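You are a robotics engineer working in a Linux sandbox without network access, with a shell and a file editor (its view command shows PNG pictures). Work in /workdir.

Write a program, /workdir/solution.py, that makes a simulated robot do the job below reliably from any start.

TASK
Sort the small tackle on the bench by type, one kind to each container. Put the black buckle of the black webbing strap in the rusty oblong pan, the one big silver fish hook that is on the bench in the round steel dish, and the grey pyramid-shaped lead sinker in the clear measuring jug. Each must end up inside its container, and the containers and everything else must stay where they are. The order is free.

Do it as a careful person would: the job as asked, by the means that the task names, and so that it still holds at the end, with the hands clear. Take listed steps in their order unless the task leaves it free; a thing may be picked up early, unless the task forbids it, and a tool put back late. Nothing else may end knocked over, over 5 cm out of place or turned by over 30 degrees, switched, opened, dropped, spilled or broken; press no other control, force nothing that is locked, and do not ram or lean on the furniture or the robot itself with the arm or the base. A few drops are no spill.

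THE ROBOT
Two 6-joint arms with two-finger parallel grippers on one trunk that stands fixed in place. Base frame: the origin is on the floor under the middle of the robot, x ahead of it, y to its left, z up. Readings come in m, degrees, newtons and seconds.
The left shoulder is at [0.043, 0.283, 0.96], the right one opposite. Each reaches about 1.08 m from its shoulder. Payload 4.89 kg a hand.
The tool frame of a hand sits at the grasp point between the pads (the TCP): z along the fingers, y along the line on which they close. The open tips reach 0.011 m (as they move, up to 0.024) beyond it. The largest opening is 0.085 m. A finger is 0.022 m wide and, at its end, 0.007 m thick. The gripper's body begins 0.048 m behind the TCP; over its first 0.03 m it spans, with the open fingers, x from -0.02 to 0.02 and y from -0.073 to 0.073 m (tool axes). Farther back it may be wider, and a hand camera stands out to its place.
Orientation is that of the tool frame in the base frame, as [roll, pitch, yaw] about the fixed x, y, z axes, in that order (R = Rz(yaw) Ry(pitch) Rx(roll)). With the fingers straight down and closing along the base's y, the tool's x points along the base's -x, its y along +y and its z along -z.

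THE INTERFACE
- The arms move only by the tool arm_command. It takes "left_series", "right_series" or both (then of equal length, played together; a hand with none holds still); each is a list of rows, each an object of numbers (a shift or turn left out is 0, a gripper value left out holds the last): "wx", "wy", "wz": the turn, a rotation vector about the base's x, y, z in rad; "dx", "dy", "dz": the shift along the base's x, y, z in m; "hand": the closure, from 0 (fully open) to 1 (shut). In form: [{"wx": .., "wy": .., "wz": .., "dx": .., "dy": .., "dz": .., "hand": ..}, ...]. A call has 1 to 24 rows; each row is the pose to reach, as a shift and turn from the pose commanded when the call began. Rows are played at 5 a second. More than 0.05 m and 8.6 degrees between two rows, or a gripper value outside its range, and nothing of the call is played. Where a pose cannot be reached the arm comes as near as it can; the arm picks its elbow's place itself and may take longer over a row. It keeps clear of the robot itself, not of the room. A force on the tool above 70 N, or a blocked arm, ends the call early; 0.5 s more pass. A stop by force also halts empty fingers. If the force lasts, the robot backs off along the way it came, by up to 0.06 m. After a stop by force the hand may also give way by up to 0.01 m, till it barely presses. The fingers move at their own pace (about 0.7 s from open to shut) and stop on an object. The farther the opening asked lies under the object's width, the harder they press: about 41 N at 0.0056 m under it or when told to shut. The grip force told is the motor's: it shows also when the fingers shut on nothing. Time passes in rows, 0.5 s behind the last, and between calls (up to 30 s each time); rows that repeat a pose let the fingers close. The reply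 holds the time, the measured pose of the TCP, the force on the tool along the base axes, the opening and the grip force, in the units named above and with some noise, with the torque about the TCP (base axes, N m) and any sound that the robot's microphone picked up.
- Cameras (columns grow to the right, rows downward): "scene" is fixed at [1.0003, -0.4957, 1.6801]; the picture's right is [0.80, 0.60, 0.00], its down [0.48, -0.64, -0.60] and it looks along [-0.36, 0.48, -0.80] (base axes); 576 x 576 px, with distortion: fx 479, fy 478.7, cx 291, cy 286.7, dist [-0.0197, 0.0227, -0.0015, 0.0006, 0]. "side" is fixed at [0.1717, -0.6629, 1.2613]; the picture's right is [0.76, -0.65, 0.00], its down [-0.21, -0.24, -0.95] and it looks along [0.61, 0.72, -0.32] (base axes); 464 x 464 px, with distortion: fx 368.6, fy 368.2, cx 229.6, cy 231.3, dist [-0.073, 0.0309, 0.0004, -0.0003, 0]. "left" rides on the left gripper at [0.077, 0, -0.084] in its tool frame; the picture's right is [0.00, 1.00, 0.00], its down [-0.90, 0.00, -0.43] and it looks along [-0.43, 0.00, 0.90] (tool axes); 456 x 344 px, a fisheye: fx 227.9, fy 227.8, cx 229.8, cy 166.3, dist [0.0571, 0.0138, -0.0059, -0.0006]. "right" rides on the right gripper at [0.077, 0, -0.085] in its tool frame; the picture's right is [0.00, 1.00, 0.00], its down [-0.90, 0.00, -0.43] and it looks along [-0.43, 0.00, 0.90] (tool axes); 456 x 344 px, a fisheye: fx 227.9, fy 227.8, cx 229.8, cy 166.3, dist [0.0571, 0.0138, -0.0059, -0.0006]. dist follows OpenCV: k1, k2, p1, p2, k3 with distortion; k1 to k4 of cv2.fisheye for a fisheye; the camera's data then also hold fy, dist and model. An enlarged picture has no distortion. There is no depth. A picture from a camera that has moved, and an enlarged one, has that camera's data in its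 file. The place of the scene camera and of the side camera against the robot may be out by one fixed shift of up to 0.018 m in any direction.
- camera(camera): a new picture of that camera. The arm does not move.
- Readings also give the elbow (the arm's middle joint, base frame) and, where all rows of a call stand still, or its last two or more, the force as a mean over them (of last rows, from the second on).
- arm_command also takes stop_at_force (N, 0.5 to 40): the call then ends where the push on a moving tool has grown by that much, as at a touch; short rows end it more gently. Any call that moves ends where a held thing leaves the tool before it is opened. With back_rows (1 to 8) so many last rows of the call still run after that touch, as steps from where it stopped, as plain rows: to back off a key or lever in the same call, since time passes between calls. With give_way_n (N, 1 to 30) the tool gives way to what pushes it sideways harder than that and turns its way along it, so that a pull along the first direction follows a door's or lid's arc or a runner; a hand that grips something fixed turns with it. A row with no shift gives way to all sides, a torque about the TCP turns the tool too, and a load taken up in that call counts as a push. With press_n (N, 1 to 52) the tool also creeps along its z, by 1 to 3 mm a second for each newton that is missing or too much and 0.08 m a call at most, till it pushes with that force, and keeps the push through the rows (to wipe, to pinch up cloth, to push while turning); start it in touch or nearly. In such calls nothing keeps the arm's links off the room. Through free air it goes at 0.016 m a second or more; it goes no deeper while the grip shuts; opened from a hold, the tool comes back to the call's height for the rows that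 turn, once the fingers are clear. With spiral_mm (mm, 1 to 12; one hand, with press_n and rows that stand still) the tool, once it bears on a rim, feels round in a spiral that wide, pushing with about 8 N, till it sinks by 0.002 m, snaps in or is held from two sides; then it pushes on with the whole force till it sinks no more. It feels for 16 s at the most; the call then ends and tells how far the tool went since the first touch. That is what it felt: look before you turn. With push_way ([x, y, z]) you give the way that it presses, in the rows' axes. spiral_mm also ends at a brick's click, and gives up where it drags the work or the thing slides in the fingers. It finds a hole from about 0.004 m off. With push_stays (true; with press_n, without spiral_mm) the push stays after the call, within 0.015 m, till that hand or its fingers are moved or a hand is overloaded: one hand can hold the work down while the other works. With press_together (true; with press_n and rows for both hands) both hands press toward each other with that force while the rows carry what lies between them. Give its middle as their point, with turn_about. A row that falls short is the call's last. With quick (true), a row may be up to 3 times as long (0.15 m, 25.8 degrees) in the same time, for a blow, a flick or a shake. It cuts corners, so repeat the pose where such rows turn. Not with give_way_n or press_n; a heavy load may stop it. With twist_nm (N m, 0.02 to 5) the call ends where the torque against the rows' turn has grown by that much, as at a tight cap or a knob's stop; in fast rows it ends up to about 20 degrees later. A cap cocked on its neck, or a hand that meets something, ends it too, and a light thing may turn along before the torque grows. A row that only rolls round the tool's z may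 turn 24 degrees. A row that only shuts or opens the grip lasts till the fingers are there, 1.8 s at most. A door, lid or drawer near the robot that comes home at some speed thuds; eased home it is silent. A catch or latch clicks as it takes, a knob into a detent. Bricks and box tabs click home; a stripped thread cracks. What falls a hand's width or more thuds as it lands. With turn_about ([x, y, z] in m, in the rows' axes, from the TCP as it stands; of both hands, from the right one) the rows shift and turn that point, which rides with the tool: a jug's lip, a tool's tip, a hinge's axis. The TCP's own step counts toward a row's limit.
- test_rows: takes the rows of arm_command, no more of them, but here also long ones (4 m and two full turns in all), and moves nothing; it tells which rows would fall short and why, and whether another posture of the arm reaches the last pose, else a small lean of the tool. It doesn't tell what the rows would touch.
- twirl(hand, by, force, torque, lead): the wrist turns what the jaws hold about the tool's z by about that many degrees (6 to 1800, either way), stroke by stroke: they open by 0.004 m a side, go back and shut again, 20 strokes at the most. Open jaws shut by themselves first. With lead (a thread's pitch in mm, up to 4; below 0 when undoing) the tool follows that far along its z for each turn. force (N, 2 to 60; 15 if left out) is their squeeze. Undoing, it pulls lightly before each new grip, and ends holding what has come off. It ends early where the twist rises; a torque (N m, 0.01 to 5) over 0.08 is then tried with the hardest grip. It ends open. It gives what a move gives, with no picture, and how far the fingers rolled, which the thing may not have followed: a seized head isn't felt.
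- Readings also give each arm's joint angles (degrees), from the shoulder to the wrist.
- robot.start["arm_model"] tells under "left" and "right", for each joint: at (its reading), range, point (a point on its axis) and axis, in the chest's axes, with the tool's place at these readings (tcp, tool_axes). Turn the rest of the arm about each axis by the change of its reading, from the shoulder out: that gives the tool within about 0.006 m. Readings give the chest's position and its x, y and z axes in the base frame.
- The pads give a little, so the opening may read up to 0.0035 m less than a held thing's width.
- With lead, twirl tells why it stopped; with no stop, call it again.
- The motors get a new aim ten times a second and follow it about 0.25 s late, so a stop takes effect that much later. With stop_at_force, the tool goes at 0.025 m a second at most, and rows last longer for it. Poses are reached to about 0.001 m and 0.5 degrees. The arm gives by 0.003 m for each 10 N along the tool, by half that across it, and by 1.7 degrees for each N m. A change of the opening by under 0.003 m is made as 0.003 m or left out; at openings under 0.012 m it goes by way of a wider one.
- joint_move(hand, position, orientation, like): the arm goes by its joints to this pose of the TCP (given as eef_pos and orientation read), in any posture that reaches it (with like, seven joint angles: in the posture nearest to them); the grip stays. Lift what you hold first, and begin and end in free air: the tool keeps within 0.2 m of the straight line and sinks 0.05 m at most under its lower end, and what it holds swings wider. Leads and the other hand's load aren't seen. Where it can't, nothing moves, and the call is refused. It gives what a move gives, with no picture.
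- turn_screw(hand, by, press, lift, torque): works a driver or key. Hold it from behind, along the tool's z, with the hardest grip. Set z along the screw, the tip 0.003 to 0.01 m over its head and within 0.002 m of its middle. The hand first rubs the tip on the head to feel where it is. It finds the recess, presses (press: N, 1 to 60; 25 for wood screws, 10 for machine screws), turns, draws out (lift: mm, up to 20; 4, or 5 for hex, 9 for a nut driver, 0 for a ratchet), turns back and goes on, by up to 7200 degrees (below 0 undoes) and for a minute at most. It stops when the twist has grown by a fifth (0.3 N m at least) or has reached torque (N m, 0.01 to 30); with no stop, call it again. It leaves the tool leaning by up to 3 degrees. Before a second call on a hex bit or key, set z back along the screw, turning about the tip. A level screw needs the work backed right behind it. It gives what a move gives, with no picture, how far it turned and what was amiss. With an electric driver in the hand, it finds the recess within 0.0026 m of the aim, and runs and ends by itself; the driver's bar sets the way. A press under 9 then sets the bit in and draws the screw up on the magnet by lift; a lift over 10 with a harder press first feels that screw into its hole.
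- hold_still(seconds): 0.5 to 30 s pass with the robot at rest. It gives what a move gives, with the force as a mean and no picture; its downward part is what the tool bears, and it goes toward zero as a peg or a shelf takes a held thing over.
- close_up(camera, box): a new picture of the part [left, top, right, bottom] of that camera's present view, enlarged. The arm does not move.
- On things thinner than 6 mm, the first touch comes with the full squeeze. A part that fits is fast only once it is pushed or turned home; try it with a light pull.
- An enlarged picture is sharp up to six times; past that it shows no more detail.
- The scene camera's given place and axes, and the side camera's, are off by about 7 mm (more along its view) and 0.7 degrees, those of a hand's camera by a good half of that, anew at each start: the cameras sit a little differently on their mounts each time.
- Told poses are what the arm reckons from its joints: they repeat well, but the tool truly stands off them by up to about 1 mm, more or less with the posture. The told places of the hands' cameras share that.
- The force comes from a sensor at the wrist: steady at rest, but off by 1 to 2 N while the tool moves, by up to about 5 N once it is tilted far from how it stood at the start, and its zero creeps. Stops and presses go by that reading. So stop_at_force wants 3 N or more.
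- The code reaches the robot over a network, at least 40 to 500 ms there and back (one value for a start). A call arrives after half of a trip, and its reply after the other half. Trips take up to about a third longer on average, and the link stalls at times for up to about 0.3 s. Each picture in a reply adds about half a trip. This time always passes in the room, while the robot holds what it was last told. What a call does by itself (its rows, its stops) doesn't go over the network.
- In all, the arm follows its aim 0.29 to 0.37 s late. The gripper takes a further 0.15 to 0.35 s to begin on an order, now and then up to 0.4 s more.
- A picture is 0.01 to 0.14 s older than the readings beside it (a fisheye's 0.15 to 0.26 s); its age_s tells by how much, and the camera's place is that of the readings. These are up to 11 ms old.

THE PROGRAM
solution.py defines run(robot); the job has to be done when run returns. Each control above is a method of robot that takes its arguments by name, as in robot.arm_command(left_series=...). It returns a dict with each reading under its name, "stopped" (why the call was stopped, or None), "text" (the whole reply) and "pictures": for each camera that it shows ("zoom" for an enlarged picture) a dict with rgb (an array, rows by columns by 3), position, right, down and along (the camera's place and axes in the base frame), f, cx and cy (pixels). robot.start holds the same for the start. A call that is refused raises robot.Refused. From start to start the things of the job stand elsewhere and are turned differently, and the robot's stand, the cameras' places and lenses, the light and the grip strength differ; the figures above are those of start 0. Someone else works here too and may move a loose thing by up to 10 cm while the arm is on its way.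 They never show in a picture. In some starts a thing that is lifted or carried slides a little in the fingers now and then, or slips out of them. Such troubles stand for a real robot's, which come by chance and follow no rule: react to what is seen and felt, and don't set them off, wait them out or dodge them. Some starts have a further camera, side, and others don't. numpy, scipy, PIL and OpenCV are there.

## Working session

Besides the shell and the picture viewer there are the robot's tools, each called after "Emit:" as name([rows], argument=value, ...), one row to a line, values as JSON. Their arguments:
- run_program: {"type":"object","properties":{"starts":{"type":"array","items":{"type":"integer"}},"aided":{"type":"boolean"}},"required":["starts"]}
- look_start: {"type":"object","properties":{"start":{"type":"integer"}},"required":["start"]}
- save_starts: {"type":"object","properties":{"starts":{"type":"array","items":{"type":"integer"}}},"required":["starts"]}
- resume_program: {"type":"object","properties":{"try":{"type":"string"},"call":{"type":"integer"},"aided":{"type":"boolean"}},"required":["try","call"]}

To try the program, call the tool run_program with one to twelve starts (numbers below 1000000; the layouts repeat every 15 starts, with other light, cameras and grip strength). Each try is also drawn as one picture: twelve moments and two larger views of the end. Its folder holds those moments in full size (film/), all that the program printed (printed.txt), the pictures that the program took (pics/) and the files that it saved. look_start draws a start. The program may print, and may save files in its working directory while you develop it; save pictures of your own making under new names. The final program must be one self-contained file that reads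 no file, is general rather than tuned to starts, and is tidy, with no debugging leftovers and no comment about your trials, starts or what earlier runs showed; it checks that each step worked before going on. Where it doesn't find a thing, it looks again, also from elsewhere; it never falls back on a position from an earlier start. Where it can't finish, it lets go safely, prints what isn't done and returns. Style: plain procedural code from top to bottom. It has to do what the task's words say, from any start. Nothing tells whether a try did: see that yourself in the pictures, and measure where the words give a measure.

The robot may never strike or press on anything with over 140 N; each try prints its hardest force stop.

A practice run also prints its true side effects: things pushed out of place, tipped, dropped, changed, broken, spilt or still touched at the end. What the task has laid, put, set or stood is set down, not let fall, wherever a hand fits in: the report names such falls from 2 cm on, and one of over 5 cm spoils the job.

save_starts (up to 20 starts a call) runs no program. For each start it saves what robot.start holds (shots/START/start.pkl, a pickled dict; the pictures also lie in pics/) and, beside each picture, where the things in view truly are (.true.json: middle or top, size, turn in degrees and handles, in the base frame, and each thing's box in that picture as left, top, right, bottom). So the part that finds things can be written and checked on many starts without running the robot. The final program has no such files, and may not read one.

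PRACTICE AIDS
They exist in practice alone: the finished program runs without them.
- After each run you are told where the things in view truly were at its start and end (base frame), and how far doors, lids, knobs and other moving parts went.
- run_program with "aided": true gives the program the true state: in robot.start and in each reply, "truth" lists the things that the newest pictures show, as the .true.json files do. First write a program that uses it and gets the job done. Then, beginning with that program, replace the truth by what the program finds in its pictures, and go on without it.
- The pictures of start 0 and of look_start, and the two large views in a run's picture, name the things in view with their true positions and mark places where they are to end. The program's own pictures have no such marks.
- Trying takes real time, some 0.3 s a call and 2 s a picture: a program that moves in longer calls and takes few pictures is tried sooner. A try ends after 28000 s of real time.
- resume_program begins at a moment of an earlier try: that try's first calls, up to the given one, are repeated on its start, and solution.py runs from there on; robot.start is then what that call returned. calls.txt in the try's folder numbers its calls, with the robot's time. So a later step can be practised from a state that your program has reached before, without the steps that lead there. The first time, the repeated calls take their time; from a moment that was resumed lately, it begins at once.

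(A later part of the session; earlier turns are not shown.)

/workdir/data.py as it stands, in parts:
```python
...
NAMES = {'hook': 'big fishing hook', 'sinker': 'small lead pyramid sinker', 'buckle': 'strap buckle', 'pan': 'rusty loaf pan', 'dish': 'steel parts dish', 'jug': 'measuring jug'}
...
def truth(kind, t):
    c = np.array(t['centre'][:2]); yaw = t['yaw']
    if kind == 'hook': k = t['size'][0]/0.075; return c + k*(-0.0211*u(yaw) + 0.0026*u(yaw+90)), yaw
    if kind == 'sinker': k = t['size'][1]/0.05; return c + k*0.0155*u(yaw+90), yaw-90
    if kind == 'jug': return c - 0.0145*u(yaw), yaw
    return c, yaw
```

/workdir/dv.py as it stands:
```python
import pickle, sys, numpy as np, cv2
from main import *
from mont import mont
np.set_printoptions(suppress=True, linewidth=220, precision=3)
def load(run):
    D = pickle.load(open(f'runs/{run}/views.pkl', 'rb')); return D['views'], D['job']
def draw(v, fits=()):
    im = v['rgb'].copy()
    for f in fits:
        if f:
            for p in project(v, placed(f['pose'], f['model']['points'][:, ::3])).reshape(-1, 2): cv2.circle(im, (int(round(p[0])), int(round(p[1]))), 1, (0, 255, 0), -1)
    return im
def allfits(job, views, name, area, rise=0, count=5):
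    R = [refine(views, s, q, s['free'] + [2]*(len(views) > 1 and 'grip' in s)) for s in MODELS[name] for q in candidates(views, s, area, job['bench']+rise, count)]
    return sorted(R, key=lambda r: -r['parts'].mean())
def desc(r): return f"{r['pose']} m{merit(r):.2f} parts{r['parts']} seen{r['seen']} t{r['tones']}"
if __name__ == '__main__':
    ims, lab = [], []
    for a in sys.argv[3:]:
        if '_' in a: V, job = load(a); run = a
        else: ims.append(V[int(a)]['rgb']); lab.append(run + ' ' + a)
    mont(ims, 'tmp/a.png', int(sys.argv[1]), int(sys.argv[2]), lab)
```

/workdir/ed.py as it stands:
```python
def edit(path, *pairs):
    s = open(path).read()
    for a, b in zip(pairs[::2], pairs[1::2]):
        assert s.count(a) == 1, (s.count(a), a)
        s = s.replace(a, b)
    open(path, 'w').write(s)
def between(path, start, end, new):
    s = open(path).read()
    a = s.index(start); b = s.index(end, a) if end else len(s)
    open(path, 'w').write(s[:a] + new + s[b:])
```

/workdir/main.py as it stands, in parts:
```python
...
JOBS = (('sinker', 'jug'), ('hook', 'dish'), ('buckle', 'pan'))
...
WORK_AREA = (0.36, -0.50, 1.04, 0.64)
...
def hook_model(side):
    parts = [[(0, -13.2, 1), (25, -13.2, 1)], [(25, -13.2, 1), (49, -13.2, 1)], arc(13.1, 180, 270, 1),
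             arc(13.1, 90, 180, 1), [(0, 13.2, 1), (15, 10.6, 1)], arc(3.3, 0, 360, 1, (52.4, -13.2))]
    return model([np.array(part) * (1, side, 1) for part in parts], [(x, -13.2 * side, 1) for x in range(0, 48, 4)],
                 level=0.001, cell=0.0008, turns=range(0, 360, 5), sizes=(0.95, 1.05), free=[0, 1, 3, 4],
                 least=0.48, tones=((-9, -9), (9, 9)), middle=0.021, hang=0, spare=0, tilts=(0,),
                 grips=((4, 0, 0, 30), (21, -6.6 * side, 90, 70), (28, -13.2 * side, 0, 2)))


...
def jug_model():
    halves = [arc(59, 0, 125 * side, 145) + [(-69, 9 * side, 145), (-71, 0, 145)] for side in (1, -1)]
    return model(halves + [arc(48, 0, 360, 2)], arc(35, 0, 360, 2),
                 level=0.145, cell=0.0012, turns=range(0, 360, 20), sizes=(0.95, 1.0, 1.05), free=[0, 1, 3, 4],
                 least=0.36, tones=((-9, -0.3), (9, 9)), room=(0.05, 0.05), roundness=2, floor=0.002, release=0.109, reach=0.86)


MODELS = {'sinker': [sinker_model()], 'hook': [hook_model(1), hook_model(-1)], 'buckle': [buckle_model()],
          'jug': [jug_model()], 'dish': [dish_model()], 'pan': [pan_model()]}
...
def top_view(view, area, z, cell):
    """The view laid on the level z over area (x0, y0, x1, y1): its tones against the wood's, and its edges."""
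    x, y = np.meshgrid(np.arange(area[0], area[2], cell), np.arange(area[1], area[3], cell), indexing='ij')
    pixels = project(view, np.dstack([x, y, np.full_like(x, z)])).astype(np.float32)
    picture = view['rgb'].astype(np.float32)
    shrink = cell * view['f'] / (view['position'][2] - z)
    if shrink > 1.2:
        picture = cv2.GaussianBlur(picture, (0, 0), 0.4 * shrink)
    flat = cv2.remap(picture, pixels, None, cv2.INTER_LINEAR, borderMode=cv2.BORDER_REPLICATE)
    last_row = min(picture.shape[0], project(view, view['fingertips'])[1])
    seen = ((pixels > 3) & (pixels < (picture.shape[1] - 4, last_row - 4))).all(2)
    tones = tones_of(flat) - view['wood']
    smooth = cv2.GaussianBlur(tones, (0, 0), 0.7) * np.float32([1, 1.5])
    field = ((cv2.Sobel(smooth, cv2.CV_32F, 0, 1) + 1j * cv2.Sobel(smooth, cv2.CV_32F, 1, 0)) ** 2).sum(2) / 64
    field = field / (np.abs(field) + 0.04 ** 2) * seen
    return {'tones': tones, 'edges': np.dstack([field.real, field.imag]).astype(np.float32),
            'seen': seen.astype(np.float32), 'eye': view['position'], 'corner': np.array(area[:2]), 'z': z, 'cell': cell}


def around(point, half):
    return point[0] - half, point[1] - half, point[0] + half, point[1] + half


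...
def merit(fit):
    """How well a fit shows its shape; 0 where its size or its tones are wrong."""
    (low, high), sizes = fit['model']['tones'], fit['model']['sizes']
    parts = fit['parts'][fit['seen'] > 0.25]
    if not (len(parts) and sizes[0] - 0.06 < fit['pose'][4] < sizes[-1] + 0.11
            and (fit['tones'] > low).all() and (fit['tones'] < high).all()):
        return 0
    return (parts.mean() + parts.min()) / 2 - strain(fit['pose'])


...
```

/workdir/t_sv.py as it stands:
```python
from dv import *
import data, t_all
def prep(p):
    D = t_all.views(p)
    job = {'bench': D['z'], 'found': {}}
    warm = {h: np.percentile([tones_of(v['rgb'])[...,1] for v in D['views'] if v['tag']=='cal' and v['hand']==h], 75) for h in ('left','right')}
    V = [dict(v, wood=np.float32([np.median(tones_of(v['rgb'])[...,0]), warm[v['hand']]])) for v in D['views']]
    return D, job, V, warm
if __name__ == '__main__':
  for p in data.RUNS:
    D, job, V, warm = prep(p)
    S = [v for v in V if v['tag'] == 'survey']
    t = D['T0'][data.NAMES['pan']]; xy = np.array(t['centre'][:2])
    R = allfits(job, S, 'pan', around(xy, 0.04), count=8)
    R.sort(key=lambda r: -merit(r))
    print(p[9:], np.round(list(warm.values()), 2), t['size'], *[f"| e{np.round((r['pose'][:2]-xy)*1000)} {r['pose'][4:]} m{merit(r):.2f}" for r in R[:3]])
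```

```bash
cd /workdir && python - <<'EOF'
from ed import *
edit('main.py', "    field = field / (np.abs(field) + 0.04 ** 2) * seen\n", "    grain = cv2.GaussianBlur(np.minimum(np.abs(field), 0.01), (0, 0), 6)\n    field = field / (np.abs(field) + 0.012 ** 2 + 0.3 * grain) * seen\n",
 "(parts.mean() + parts.min()) / 2 - strain", "(parts.mean() + 3 * parts.min()) / 4 - strain",
 "tones=((-9, -9), (9, 9))", "tones=((-9, -0.95), (9, -0.08))",
 "tones=((-9, -0.3), (9, 9))", "tones=((-9, -0.45), (9, 9))")
EOF
cat > t_m.py <<'EOF'
from t_sv import *
from multiprocessing import Pool
def one(p):
    D, job, V, warm = prep(p); out = []
    S = [v for v in V if v['tag'] == 'survey']
    for k in MODELS:
        xy = data.truth(k, D['T0'][data.NAMES[k]])[0]
        R = [r for r in allfits(job, S, k, WORK_AREA, count=16) if r['seen'].mean() > 0.75]
        d = lambda r: np.linalg.norm(r['pose'][:2]-xy)
        out.append((k, 'survey true', max([0]+[merit(r) for r in R if d(r) < 0.01])))
        out.append((k, 'survey false', max([0]+[merit(r) for r in R if d(r) > 0.04])))
        for v in V:
            T = {t['name']: t for t in v['truth']}
            box = dict(JOBS).get(k)
            if v['tag'] == data.NAMES[k] and data.NAMES[k] in T and 'start3' not in p: tag, xy = 'close true', data.truth(k, T[v['tag']])[0]
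            elif box and v['tag'] == data.NAMES[box]: tag, xy = 'empty', data.truth(box, T[v['tag']])[0]
            elif box and v['tag'] == data.NAMES[box] + ' after' and 'start3' not in p and data.NAMES[k] in T: tag, xy = 'inside', data.truth(k, T[data.NAMES[k]])[0]
            else: continue
            out.append((k, tag, max(merit(r) for r in allfits(job, [v], k, around(xy, 0.05), count=8))))
    return out
cv2.setNumThreads(1)
with Pool(2) as P: R = sum(P.map(one, data.RUNS), [])
for r, c in (('008_start20', (0.845,0.215)), ('008_start21', (0.875,0.255))):
    V, job = load(r)
    R += [('hook', 'inside', max(merit(r) for r in allfits(job, [V[i]], 'hook', around(c, 0.05), count=8))) for i in (25, 26, 27)]
for k in MODELS:
    for tag in ('survey true', 'close true', 'inside', 'survey false', 'empty'):
        x = np.sort([m for a, b, m in R if (a, b) == (k, tag)])
        if len(x): print(k, tag, np.round(x[-5:] if tag in ('survey false', 'empty') else x[:9], 2))
EOF
time python t_m.py
```

```text
sinker survey true [0.69 0.7  0.73 0.73 0.74 0.74 0.74 0.74 0.75]
sinker close true [0.62 0.64 0.65 0.66 0.66 0.67 0.67 0.68 0.68]
sinker inside [0.59 0.69 0.74 0.75]
sinker survey false [0.43 0.43 0.43 0.46 0.51]
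sinker empty [0.31 0.31 0.31 0.33 0.33]
hook survey true [0.52 0.53 0.55 0.57 0.59 0.61 0.61 0.62 0.63]
hook close true [0.55 0.56 0.6  0.6  0.61 0.61 0.61 0.64 0.65]
hook inside [0.38 0.39 0.39 0.4  0.4  0.41 0.43 0.44 0.46]
hook survey false [0.29 0.29 0.3  0.31 0.4 ]
hook empty [0.22 0.22 0.22 0.22 0.22]
buckle survey true [0.39 0.58 0.59 0.59 0.62 0.64 0.65 0.67 0.68]
buckle close true [0.42 0.46 0.6  0.6  0.61 0.62 0.64 0.64 0.64]
buckle inside [0.58 0.61 0.63]
buckle survey false [0.   0.03 0.04 0.05 0.09]
buckle empty [0.   0.   0.   0.03 0.08]
jug survey true [0.   0.47 0.5  0.52 0.53 0.53 0.54 0.56 0.61]
jug close true [0.62 0.63 0.63 0.64 0.64 0.64 0.65 0.65 0.65]
jug survey false [0.27 0.29 0.29 0.3  0.34]
dish survey true [0.77 0.78 0.79 0.79 0.79 0.8  0.8  0.8  0.8 ]
dish close true [0.76 0.76 0.77 0.78 0.78 0.79 0.79 0.79 0.79]
dish survey false [0.27 0.28 0.29 0.29 0.3 ]
pan survey true [0.54 0.58 0.6  0.6  0.62 0.62 0.63 0.64 0.64]
pan close true [0.53 0.54 0.55 0.55 0.58 0.59 0.59 0.6  0.6 ]
pan survey false [0.16 0.18 0.21 0.26 0.31]
real	4m25.138s
user	8m28.285s
sys	0m10.128s
```

```bash
cd /workdir && wc -l main.py && sed -n 1,400p main.py
```

```text
763 main.py
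"""Sorts the tackle: the sinker into the jug, the hook into the dish and the strap's buckle into the pan.

Everything is found by fitting outlines to the edges in the hand cameras' pictures.
Lengths are in metres and angles in radians, but the outlines are drawn in millimetres and degrees.
"""
from itertools import product

import cv2
import numpy as np
from scipy.optimize import least_squares, minimize
from scipy.spatial import cKDTree
from scipy.spatial.transform import Rotation

JOBS = (('sinker', 'jug'), ('hook', 'dish'), ('buckle', 'pan'))
CONTAINERS = [container for _, container in JOBS]
ATTEMPTS = 14

UP = np.array([0.0, 0.0, 1.0])
FINGERS_DOWN = np.diag([-1.0, 1.0, -1.0])
ARM_BASE = {'left': np.array([0.06, 0.42]), 'right': np.array([0.06, -0.42])}
PARKED = {'left': np.array([0.36, 0.42, 1.2]), 'right': np.array([0.36, -0.42, 1.2])}
UPRIGHT_REACH = 0.90
FULL_GAP = 0.085

WORK_AREA = (0.36, -0.50, 1.04, 0.64)
ROUGH_BENCH_HEIGHT = 0.80
TRAVEL_HEIGHT = 0.22
TALL = 0.11
CALIBRATION_SPOT = {'left': (0.64, 0.30), 'right': (0.64, 0.05)}
SURVEY_SPOTS = {'left': ((0.60, 0.20), (0.60, 0.46), (0.80, 0.44), (0.80, 0.20)),
                'right': ((0.58, -0.05), (0.79, -0.08), (0.79, -0.30), (0.58, -0.30))}
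WIDE, MEDIUM, NEAR = [125, 0, 335, 200], [150, 40, 310, 200], [160, 0, 300, 140]


# Shapes

def unit(angle):
    return np.array([np.cos(angle), np.sin(angle)])


def arc(radius, start, end, z, middle=(0, 0)):
    return [(*(middle + radius * unit(a)), z) for a in np.radians(np.linspace(start, end, 25))]


def oblong(a, b, corner, z):
    line = []
    for k, (i, j) in enumerate(((1, 1), (-1, 1), (-1, -1), (1, -1))):
        line += arc(corner, 90 * k, 90 * k + 90, z, (i * (a - corner), j * (b - corner)))[::6]
    return line + line[:1]


def model(parts, inside, **facts):
    """A shape to look for: evenly spread points and tangents along each part of its outline, and points inside it."""
    points, tangents = [], []
    for line in parts:
        line = np.array(line, float) / 1000
        run = np.r_[0, np.cumsum(np.linalg.norm(np.diff(line, axis=0), axis=1))]
        cuts = np.array([np.interp(np.linspace(0, run[-1], 49), run, c) for c in line.T]).T
        points.append((cuts[1:] + cuts[:-1]) / 2)
        tangents.append(np.diff(cuts, axis=0))
    return dict(facts, points=np.array(points), tangents=np.array(tangents), inside=np.array(inside, float) / 1000)


def hook_model(side):
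    parts = [[(0, -13.2, 1), (25, -13.2, 1)], [(25, -13.2, 1), (49, -13.2, 1)], arc(13.1, 180, 270, 1),
             arc(13.1, 90, 180, 1), [(0, 13.2, 1), (15, 10.6, 1)], arc(3.3, 0, 360, 1, (52.4, -13.2))]
    return model([np.array(part) * (1, side, 1) for part in parts], [(x, -13.2 * side, 1) for x in range(0, 48, 4)],
                 level=0.001, cell=0.0008, turns=range(0, 360, 5), sizes=(0.95, 1.05), free=[0, 1, 3, 4],
                 least=0.48, tones=((-9, -0.95), (9, -0.08)), middle=0.021, hang=0, spare=0, tilts=(0,),
                 grips=((4, 0, 0, 30), (21, -6.6 * side, 90, 70), (28, -13.2 * side, 0, 2)))


def sinker_model():
    parts = [[(-5.5, -10, 19.7), (32, -2.8, 5.4)], [(-5.5, 10, 19.7), (32, 2.8, 5.4)],
             [(-5.5, -10, 19.7), (-5.5, 10, 19.7)]]
    return model(parts, [(x, y * (9 - x / 5.2), 17.6 - 0.38 * x) for x in range(-2, 28, 4) for y in (-0.5, 0, 0.5)],
                 level=0.015, cell=0.0008, turns=range(0, 360, 8), sizes=(0.95, 1.07), free=[0, 1, 3, 4],
                 least=0.56, tones=((-9, -0.95), (9, -0.15)), middle=0.012, hang=0, spare=0.001, tilts=(0, -17, 17, -32, 32),
                 grips=((2.5, 0, 0, 19), (19, 0, 90, 49)))


def buckle_model():
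    parts = [[(-13, y, 4), (13, 1.06 * y, 4)] for y in (-11.5, 11.5)]
    parts += [[(x, -10, 4), (x, 10, 4)] for x in (-13.2, -2.5, 3.3, 13)]
    return model(parts, [(x, y, 4) for x in range(-10, 11, 5) for y in range(-8, 9, 4)],
                 level=0.004, cell=0.0006, turns=range(0, 360, 10), sizes=(1.0,), free=[0, 1, 3],
                 least=0.42, tones=((-9, -0.95), (0.4, -0.15)), middle=0, hang=0.2, spare=0, tilts=(0,),
                 grips=((0, 0, 0, 25), (0, 0, 90, 27)))


def pan_model():
    rim, mouth = oblong(114, 59.5, 16, 57), oblong(104, 51.5, 12, 57)
    return model([rim[:11], rim[10:], mouth[:11], mouth[10:]], oblong(96, 47, 12, 30),
                 level=0.057, cell=0.0016, turns=range(0, 180, 3), sizes=(0.96, 1.0, 1.04), free=[0, 1, 3, 4, 5],
                 least=0.45, tones=((-9, -0.4), (-0.2, 9)), room=(0.1, 0.048), roundness=8, floor=0.003, release=0.03, reach=0.94)


def dish_model():
    return model([arc(73.5, 0, 180, 42), arc(73.5, 180, 360, 42), arc(62, 0, 360, 14)], arc(35, 0, 360, 14),
                 level=0.042, cell=0.0014, turns=(0,), sizes=np.arange(0.88, 1.13, 0.03), free=[0, 1, 4],
                 least=0.55, tones=((-9, -0.95), (9, -0.15)), room=(0.062, 0.062), roundness=2, floor=0.014, release=0.037, reach=0.94)


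def jug_model():
    halves = [arc(59, 0, 125 * side, 145) + [(-69, 9 * side, 145), (-71, 0, 145)] for side in (1, -1)]
    return model(halves + [arc(48, 0, 360, 2)], arc(35, 0, 360, 2),
                 level=0.145, cell=0.0012, turns=range(0, 360, 20), sizes=(0.95, 1.0, 1.05), free=[0, 1, 3, 4],
                 least=0.36, tones=((-9, -0.45), (9, 9)), room=(0.05, 0.05), roundness=2, floor=0.002, release=0.109, reach=0.86)


MODELS = {'sinker': [sinker_model()], 'hook': [hook_model(1), hook_model(-1)], 'buckle': [buckle_model()],
          'jug': [jug_model()], 'dish': [dish_model()], 'pan': [pan_model()]}


def placed(pose, points):
    """Points of a model at pose: x, y, z, yaw, size and relative width."""
    x, y, z, yaw, size, width = pose
    c, s = unit(yaw)
    return (np.asarray(points) * size * (1, width, 1)) @ np.array([[c, s, 0], [-s, c, 0], [0, 0, 1]]) + (x, y, z)


def middle_of(fit):
    return placed(fit['pose'], (fit['model'].get('middle', 0), 0, 0))


def outline_of(fit):
    return placed(fit['pose'], fit['model']['points'].reshape(-1, 3))


def holds(container, point):
    x, y, _, yaw, size, _ = container['pose']
    local = np.array([unit(yaw), unit(yaw + np.pi / 2)]) @ (point[:2] - (x, y)) / size
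    return np.linalg.norm(local / container['model']['room'], container['model']['roundness']) < 1


# Camera geometry

def corrected(view, fix):
    """The view with its camera shifted and turned on its mount by fix."""
    return dict(view, position=view['position'] + fix[:3] @ view['axes'],
                axes=Rotation.from_rotvec(fix[3:]).as_matrix() @ view['axes'])


def project(view, points):
    local = (points - view['position']) @ view['axes'].T
    return local[..., :2] / np.maximum(local[..., 2:], 1e-3) * view['f'] + view['centre']


def on_plane(view, pixels, z):
    rays = np.c_[(pixels - view['centre']) / view['f'], np.ones(len(pixels))] @ view['axes']
    return view['position'][:2] + rays[:, :2] * (z - view['position'][2]) / rays[:, 2:]


def shared_marks(views, z):
    """For each two views, the pixels of the marks in the wood that both show."""
    sift = cv2.SIFT_create(1200, contrastThreshold=0.01)
    marks, pairs = [], []
    for index, view in enumerate(views):
        grey = np.log(view['rgb'].mean(2).astype(np.float32) + 10)
        detail = np.clip(128 + 400 * (grey - cv2.GaussianBlur(grey, (0, 0), 12)), 0, 255)
        points, looks = sift.detectAndCompute(detail.astype(np.uint8), None)
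        if len(points) < 10:
            continue
        pixels = np.array([point.pt for point in points])
        for other, other_pixels, other_looks in marks:
            matches = [(m.queryIdx, m.trainIdx) for m, n in cv2.BFMatcher().knnMatch(looks, other_looks, 2)
                       if m.distance < 0.8 * n.distance]
            ours, theirs = np.array(matches, int).reshape(-1, 2).T
            a, b = pixels[ours], other_pixels[theirs]
            near = np.linalg.norm(on_plane(view, a, z) - on_plane(views[other], b, z), axis=1) < 0.04
            if near.sum() >= 10:
                pairs.append((index, other, a[near], b[near]))
        marks.append((index, pixels, looks))
    return pairs


def calibration(views, z):
    """How each hand camera sits on its mount, and the bench's height, so that the views agree on the wood."""
    pairs = shared_marks(views, z)
    likely = np.tile([0.003, 0.003, 0.006, 0.005, 0.005, 0.005], 2)

    def gaps(x):
        fixed = [corrected(view, x[:6] if view['hand'] == 'left' else x[6:12]) for view in views]
        return np.concatenate([on_plane(fixed[i], a, x[12]) - on_plane(fixed[j], b, x[12]) for i, j, a, b in pairs])

    if not pairs:
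        return None
    share = np.concatenate([np.full(len(a), min(1, 40 / len(a))) for _, _, a, _ in pairs])
    x = np.r_[np.zeros(12), z]
    for spread in (0.012, 0.006, 0.003, 0.002, 0.001, 0.001):
        weight = np.sqrt(share)[:, None] / (1 + (gaps(x) ** 2).sum(1, keepdims=True) / spread ** 2) / 0.001
        x = least_squares(lambda x: np.r_[(gaps(x) * weight).ravel(), x[:12] / likely], x, x_scale=0.01).x
    return {'left': x[:6], 'right': x[6:12]}, x[12]


# Finding shapes in pictures

def tones_of(rgb):
    """Lightness and warmth of each pixel."""
    logs = np.log(rgb.astype(np.float32) + 8)
    return np.stack([logs.mean(-1), logs[..., 0] - logs[..., 2]], -1)


def top_view(view, area, z, cell):
    """The view laid on the level z over area (x0, y0, x1, y1): its tones against the wood's, and its edges."""
    x, y = np.meshgrid(np.arange(area[0], area[2], cell), np.arange(area[1], area[3], cell), indexing='ij')
    pixels = project(view, np.dstack([x, y, np.full_like(x, z)])).astype(np.float32)
    picture = view['rgb'].astype(np.float32)
    shrink = cell * view['f'] / (view['position'][2] - z)
    if shrink > 1.2:
        picture = cv2.GaussianBlur(picture, (0, 0), 0.4 * shrink)
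    flat = cv2.remap(picture, pixels, None, cv2.INTER_LINEAR, borderMode=cv2.BORDER_REPLICATE)
    last_row = min(picture.shape[0], project(view, view['fingertips'])[1])
    seen = ((pixels > 3) & (pixels < (picture.shape[1] - 4, last_row - 4))).all(2)
    tones = tones_of(flat) - view['wood']
    smooth = cv2.GaussianBlur(tones, (0, 0), 0.7) * np.float32([1, 1.5])
    field = ((cv2.Sobel(smooth, cv2.CV_32F, 0, 1) + 1j * cv2.Sobel(smooth, cv2.CV_32F, 1, 0)) ** 2).sum(2) / 64
    grain = cv2.GaussianBlur(np.minimum(np.abs(field), 0.01), (0, 0), 6)
    field = field / (np.abs(field) + 0.012 ** 2 + 0.3 * grain) * seen
    return {'tones': tones, 'edges': np.dstack([field.real, field.imag]).astype(np.float32),
            'seen': seen.astype(np.float32), 'eye': view['position'], 'corner': np.array(area[:2]), 'z': z, 'cell': cell}


def around(point, half):
    return point[0] - half, point[1] - half, point[0] + half, point[1] + half


def cells(sheet, points):
    rays = points - sheet['eye']
    flat = sheet['eye'][:2] + rays[..., :2] * (sheet['z'] - sheet['eye'][2]) / rays[..., 2:]
    return (flat - sheet['corner']) / sheet['cell']


def sample(layer, at):
    return cv2.remap(layer, at[..., ::-1].astype(np.float32), None, cv2.INTER_LINEAR)


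def edge_directions(tangents):
    angle = 2 * np.arctan2(tangents[..., 1], tangents[..., 0])
    return -np.stack([np.cos(angle), np.sin(angle)], -1)


def agreement(sheets, layers, shape, pose):
    """For each part of the outline, how well edges follow it (1 at best), and how much of it is in view."""
    points, ahead = placed(pose, shape['points']), placed(pose, shape['points'] + shape['tangents'])
    total = seen = 0
    for sheet, layer in zip(sheets, layers):
        at = cells(sheet, points)
        shown = sample(sheet['seen'], at)
        total = total + shown * (sample(layer, at) * edge_directions(cells(sheet, ahead) - at)).sum(2)
        seen = seen + shown
    return total.sum(1) / (seen.sum(1) + 2), np.minimum(seen, 1).mean(1)


def radius_of(shape):
    return np.linalg.norm(shape['points'][..., :2], axis=-1).max()


def candidates(views, shape, area, z, count):
    """The best poses for the shape in area, found by sliding its outline over the views' joined edges."""
    cell = shape['cell']
    half = int(radius_of(shape) * max(shape['sizes']) / (2 * cell)) + 1
    padded = np.array(area) + 2 * cell * half * np.array([-1, -1, 1, 1])
    field = seen = 0
    for view in views:
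        sheet = top_view(view, padded, z + shape['level'], cell)
        field, seen = field + sheet['edges'], seen + sheet['seen']
    field = field / np.maximum(seen, 1)[..., None]
    field = (cv2.GaussianBlur(field, (0, 0), 1.6) - 0.7 * cv2.GaussianBlur(field, (0, 0), 7))[::2, ::2]
    level = np.abs(shape['points'][..., 2].mean(1) - shape['level']) < 0.02
    options = [(yaw, size, 1) for yaw in np.radians(shape['turns']) for size in shape['sizes']]
    best, which = -np.inf, 0
    for index, option in enumerate(options):
        pose = (0, 0, 0, *option)
        at = np.rint(placed(pose, shape['points'][level])[..., :2].reshape(-1, 2) / (2 * cell)).astype(int)
        stencil = np.zeros((2 * half + 1, 2 * half + 1, 2), np.float32)
        np.add.at(stencil, tuple((at + half).T), edge_directions(placed(pose, shape['tangents'][level])).reshape(-1, 2))
        score = cv2.matchTemplate(field, stencil, cv2.TM_CCORR)
        best, which = np.maximum(best, score), np.where(score > best, index, which)
    poses = []
    for _ in range(count):
        i, j = np.unravel_index(best.argmax(), best.shape)
        poses.append(np.array([area[0] + 2 * cell * i, area[1] + 2 * cell * j, z, *options[which[i, j]]]))
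        cv2.circle(best, (int(j), int(i)), 6, float(best.min()), -1)
    return poses


def strain(pose):
    return 2 * (pose[4] - 1) ** 2 + 6 * (pose[5] - 1) ** 2


def refine(views, shape, pose, free):
    """Fits the outline to the edges in the views, varying the entries free of its pose."""
    cell, radius = shape['cell'], radius_of(shape)
    area = around(pose, 1.25 * radius + 0.5 * shape['level'] + 0.015)
    sheets = [top_view(view, area, pose[2] + shape['level'], cell) for view in views]
    sheets = [sheet for sheet in sheets if sheet['seen'].any()] or sheets[:1]
    moves = np.diag([cell, cell, 0, cell / radius, cell / radius, cell / radius])[free]

    def cost(x):
        trial = pose + x @ moves
        return strain(trial) - agreement(sheets, layers, shape, trial)[0].mean()

    x = np.zeros(len(free))
    for blur in (2.5, 1.2):
        layers = [cv2.GaussianBlur(sheet['edges'], (0, 0), blur) for sheet in sheets]
        simplex = x + np.r_[np.zeros((1, len(x))), blur * np.eye(len(x))]
        x = minimize(cost, x, method='Nelder-Mead', options={'initial_simplex': simplex, 'xatol': 0.1, 'fatol': 0.002}).x
    pose = pose + x @ moves
    parts, seen = agreement(sheets, layers, shape, pose)
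    inside = placed(pose, shape['inside'])[None]
    tones = np.concatenate([sample(sheet['tones'], cells(sheet, inside))[sample(sheet['seen'], cells(sheet, inside)) > 0.99]
                            for sheet in sheets])
    return {'model': shape, 'pose': pose, 'parts': parts, 'seen': seen,
            'tones': np.median(tones, 0) if len(tones) else np.zeros(2)}


def merit(fit):
    """How well a fit shows its shape; 0 where its size or its tones are wrong."""
    (low, high), sizes = fit['model']['tones'], fit['model']['sizes']
    parts = fit['parts'][fit['seen'] > 0.25]
    if not (len(parts) and sizes[0] - 0.06 < fit['pose'][4] < sizes[-1] + 0.11
            and (fit['tones'] > low).all() and (fit['tones'] < high).all()):
        return 0
    return (parts.mean() + 3 * parts.min()) / 4 - strain(fit['pose'])


def keep_best(job, name, fits, in_view):
    """Notes the best of the fits as the named thing's place. False where none is convincing."""
    fits = [fit for fit in fits if fit['seen'].mean() > in_view and merit(fit) > fit['model']['least']]
    if fits:
        job['found'][name] = max(fits, key=merit)
    return bool(fits)


def find(job, views, name, area):
    """Looks for the named thing in area: on the bench and, if it is small, also on top of something."""
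    count = 16 if area == WORK_AREA else 8
    for z in job['bench'] + np.array([0] if name in CONTAINERS else [0, 0.06]):
        fits = [refine(views, shape, pose, shape['free'])
                for shape in MODELS[name] for pose in candidates(views, shape, area, z, count)]
        if keep_best(job, name, fits, 0.75):
            return True
    return False


def still_there(job, view, name):
    fit = job['found'][name]
    return keep_best(job, name, [refine([view], fit['model'], fit['pose'], [0, 1])], 0.3)


def map_clutter(job, views):
    """Points on all that is neither bare wood nor a container. Big things count as tall, the floor and small ones as flat."""
    votes = 0
    for view in views:
        sheet = top_view(view, WORK_AREA, job['bench'], 0.005)
        vote = np.where(sheet['tones'][..., 1] < -0.28, 1.0, -1.0)
        for fit in [job['found'][name] for name in CONTAINERS if name in job['found']]:
            hull = cv2.convexHull(np.int32(cells(sheet, outline_of(fit))[:, ::-1].copy()))
            cv2.fillConvexPoly(vote, hull, -1)
        votes = votes + vote * sheet['seen']
    _, labels = cv2.connectedComponents(cv2.morphologyEx(np.uint8(votes > 0), cv2.MORPH_OPEN, np.ones((11, 11))))
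    tall = (labels > 0) & ~np.isin(labels, labels[:14])
    i, j = np.nonzero(votes >= 0)
    return np.c_[WORK_AREA[0] + 0.005 * i, WORK_AREA[1] + 0.005 * j, job['bench'] + TALL * tall[i, j]]


def obstacles(job, but=None):
    outlines = [outline_of(job['found'][name]) for name in CONTAINERS if name in job['found'] and name != but]
    return np.concatenate([job['clutter']] + outlines)


# Moving

def pose_of(job, hand):
    turn = Rotation.from_euler('xyz', job['now'][hand + '_orientation'], degrees=True).as_matrix()
    return np.array(job['now'][hand + '_eef_pos']), turn


def gap_of(job, hand):
    return job['now'][hand + '_finger_gap']


def yaw_of(turn):
    return np.arctan2(-turn[0, 1], turn[1, 1])


def wrapped(angle, period):
    return (angle + period / 2) % period - period / 2


def reach(hand, point):
    return np.linalg.norm(point[..., :2] - ARM_BASE[hand], axis=-1)


def nearer_hand(point):
    return min(ARM_BASE, key=lambda hand: reach(hand, point))


def heading(hand, point):
```

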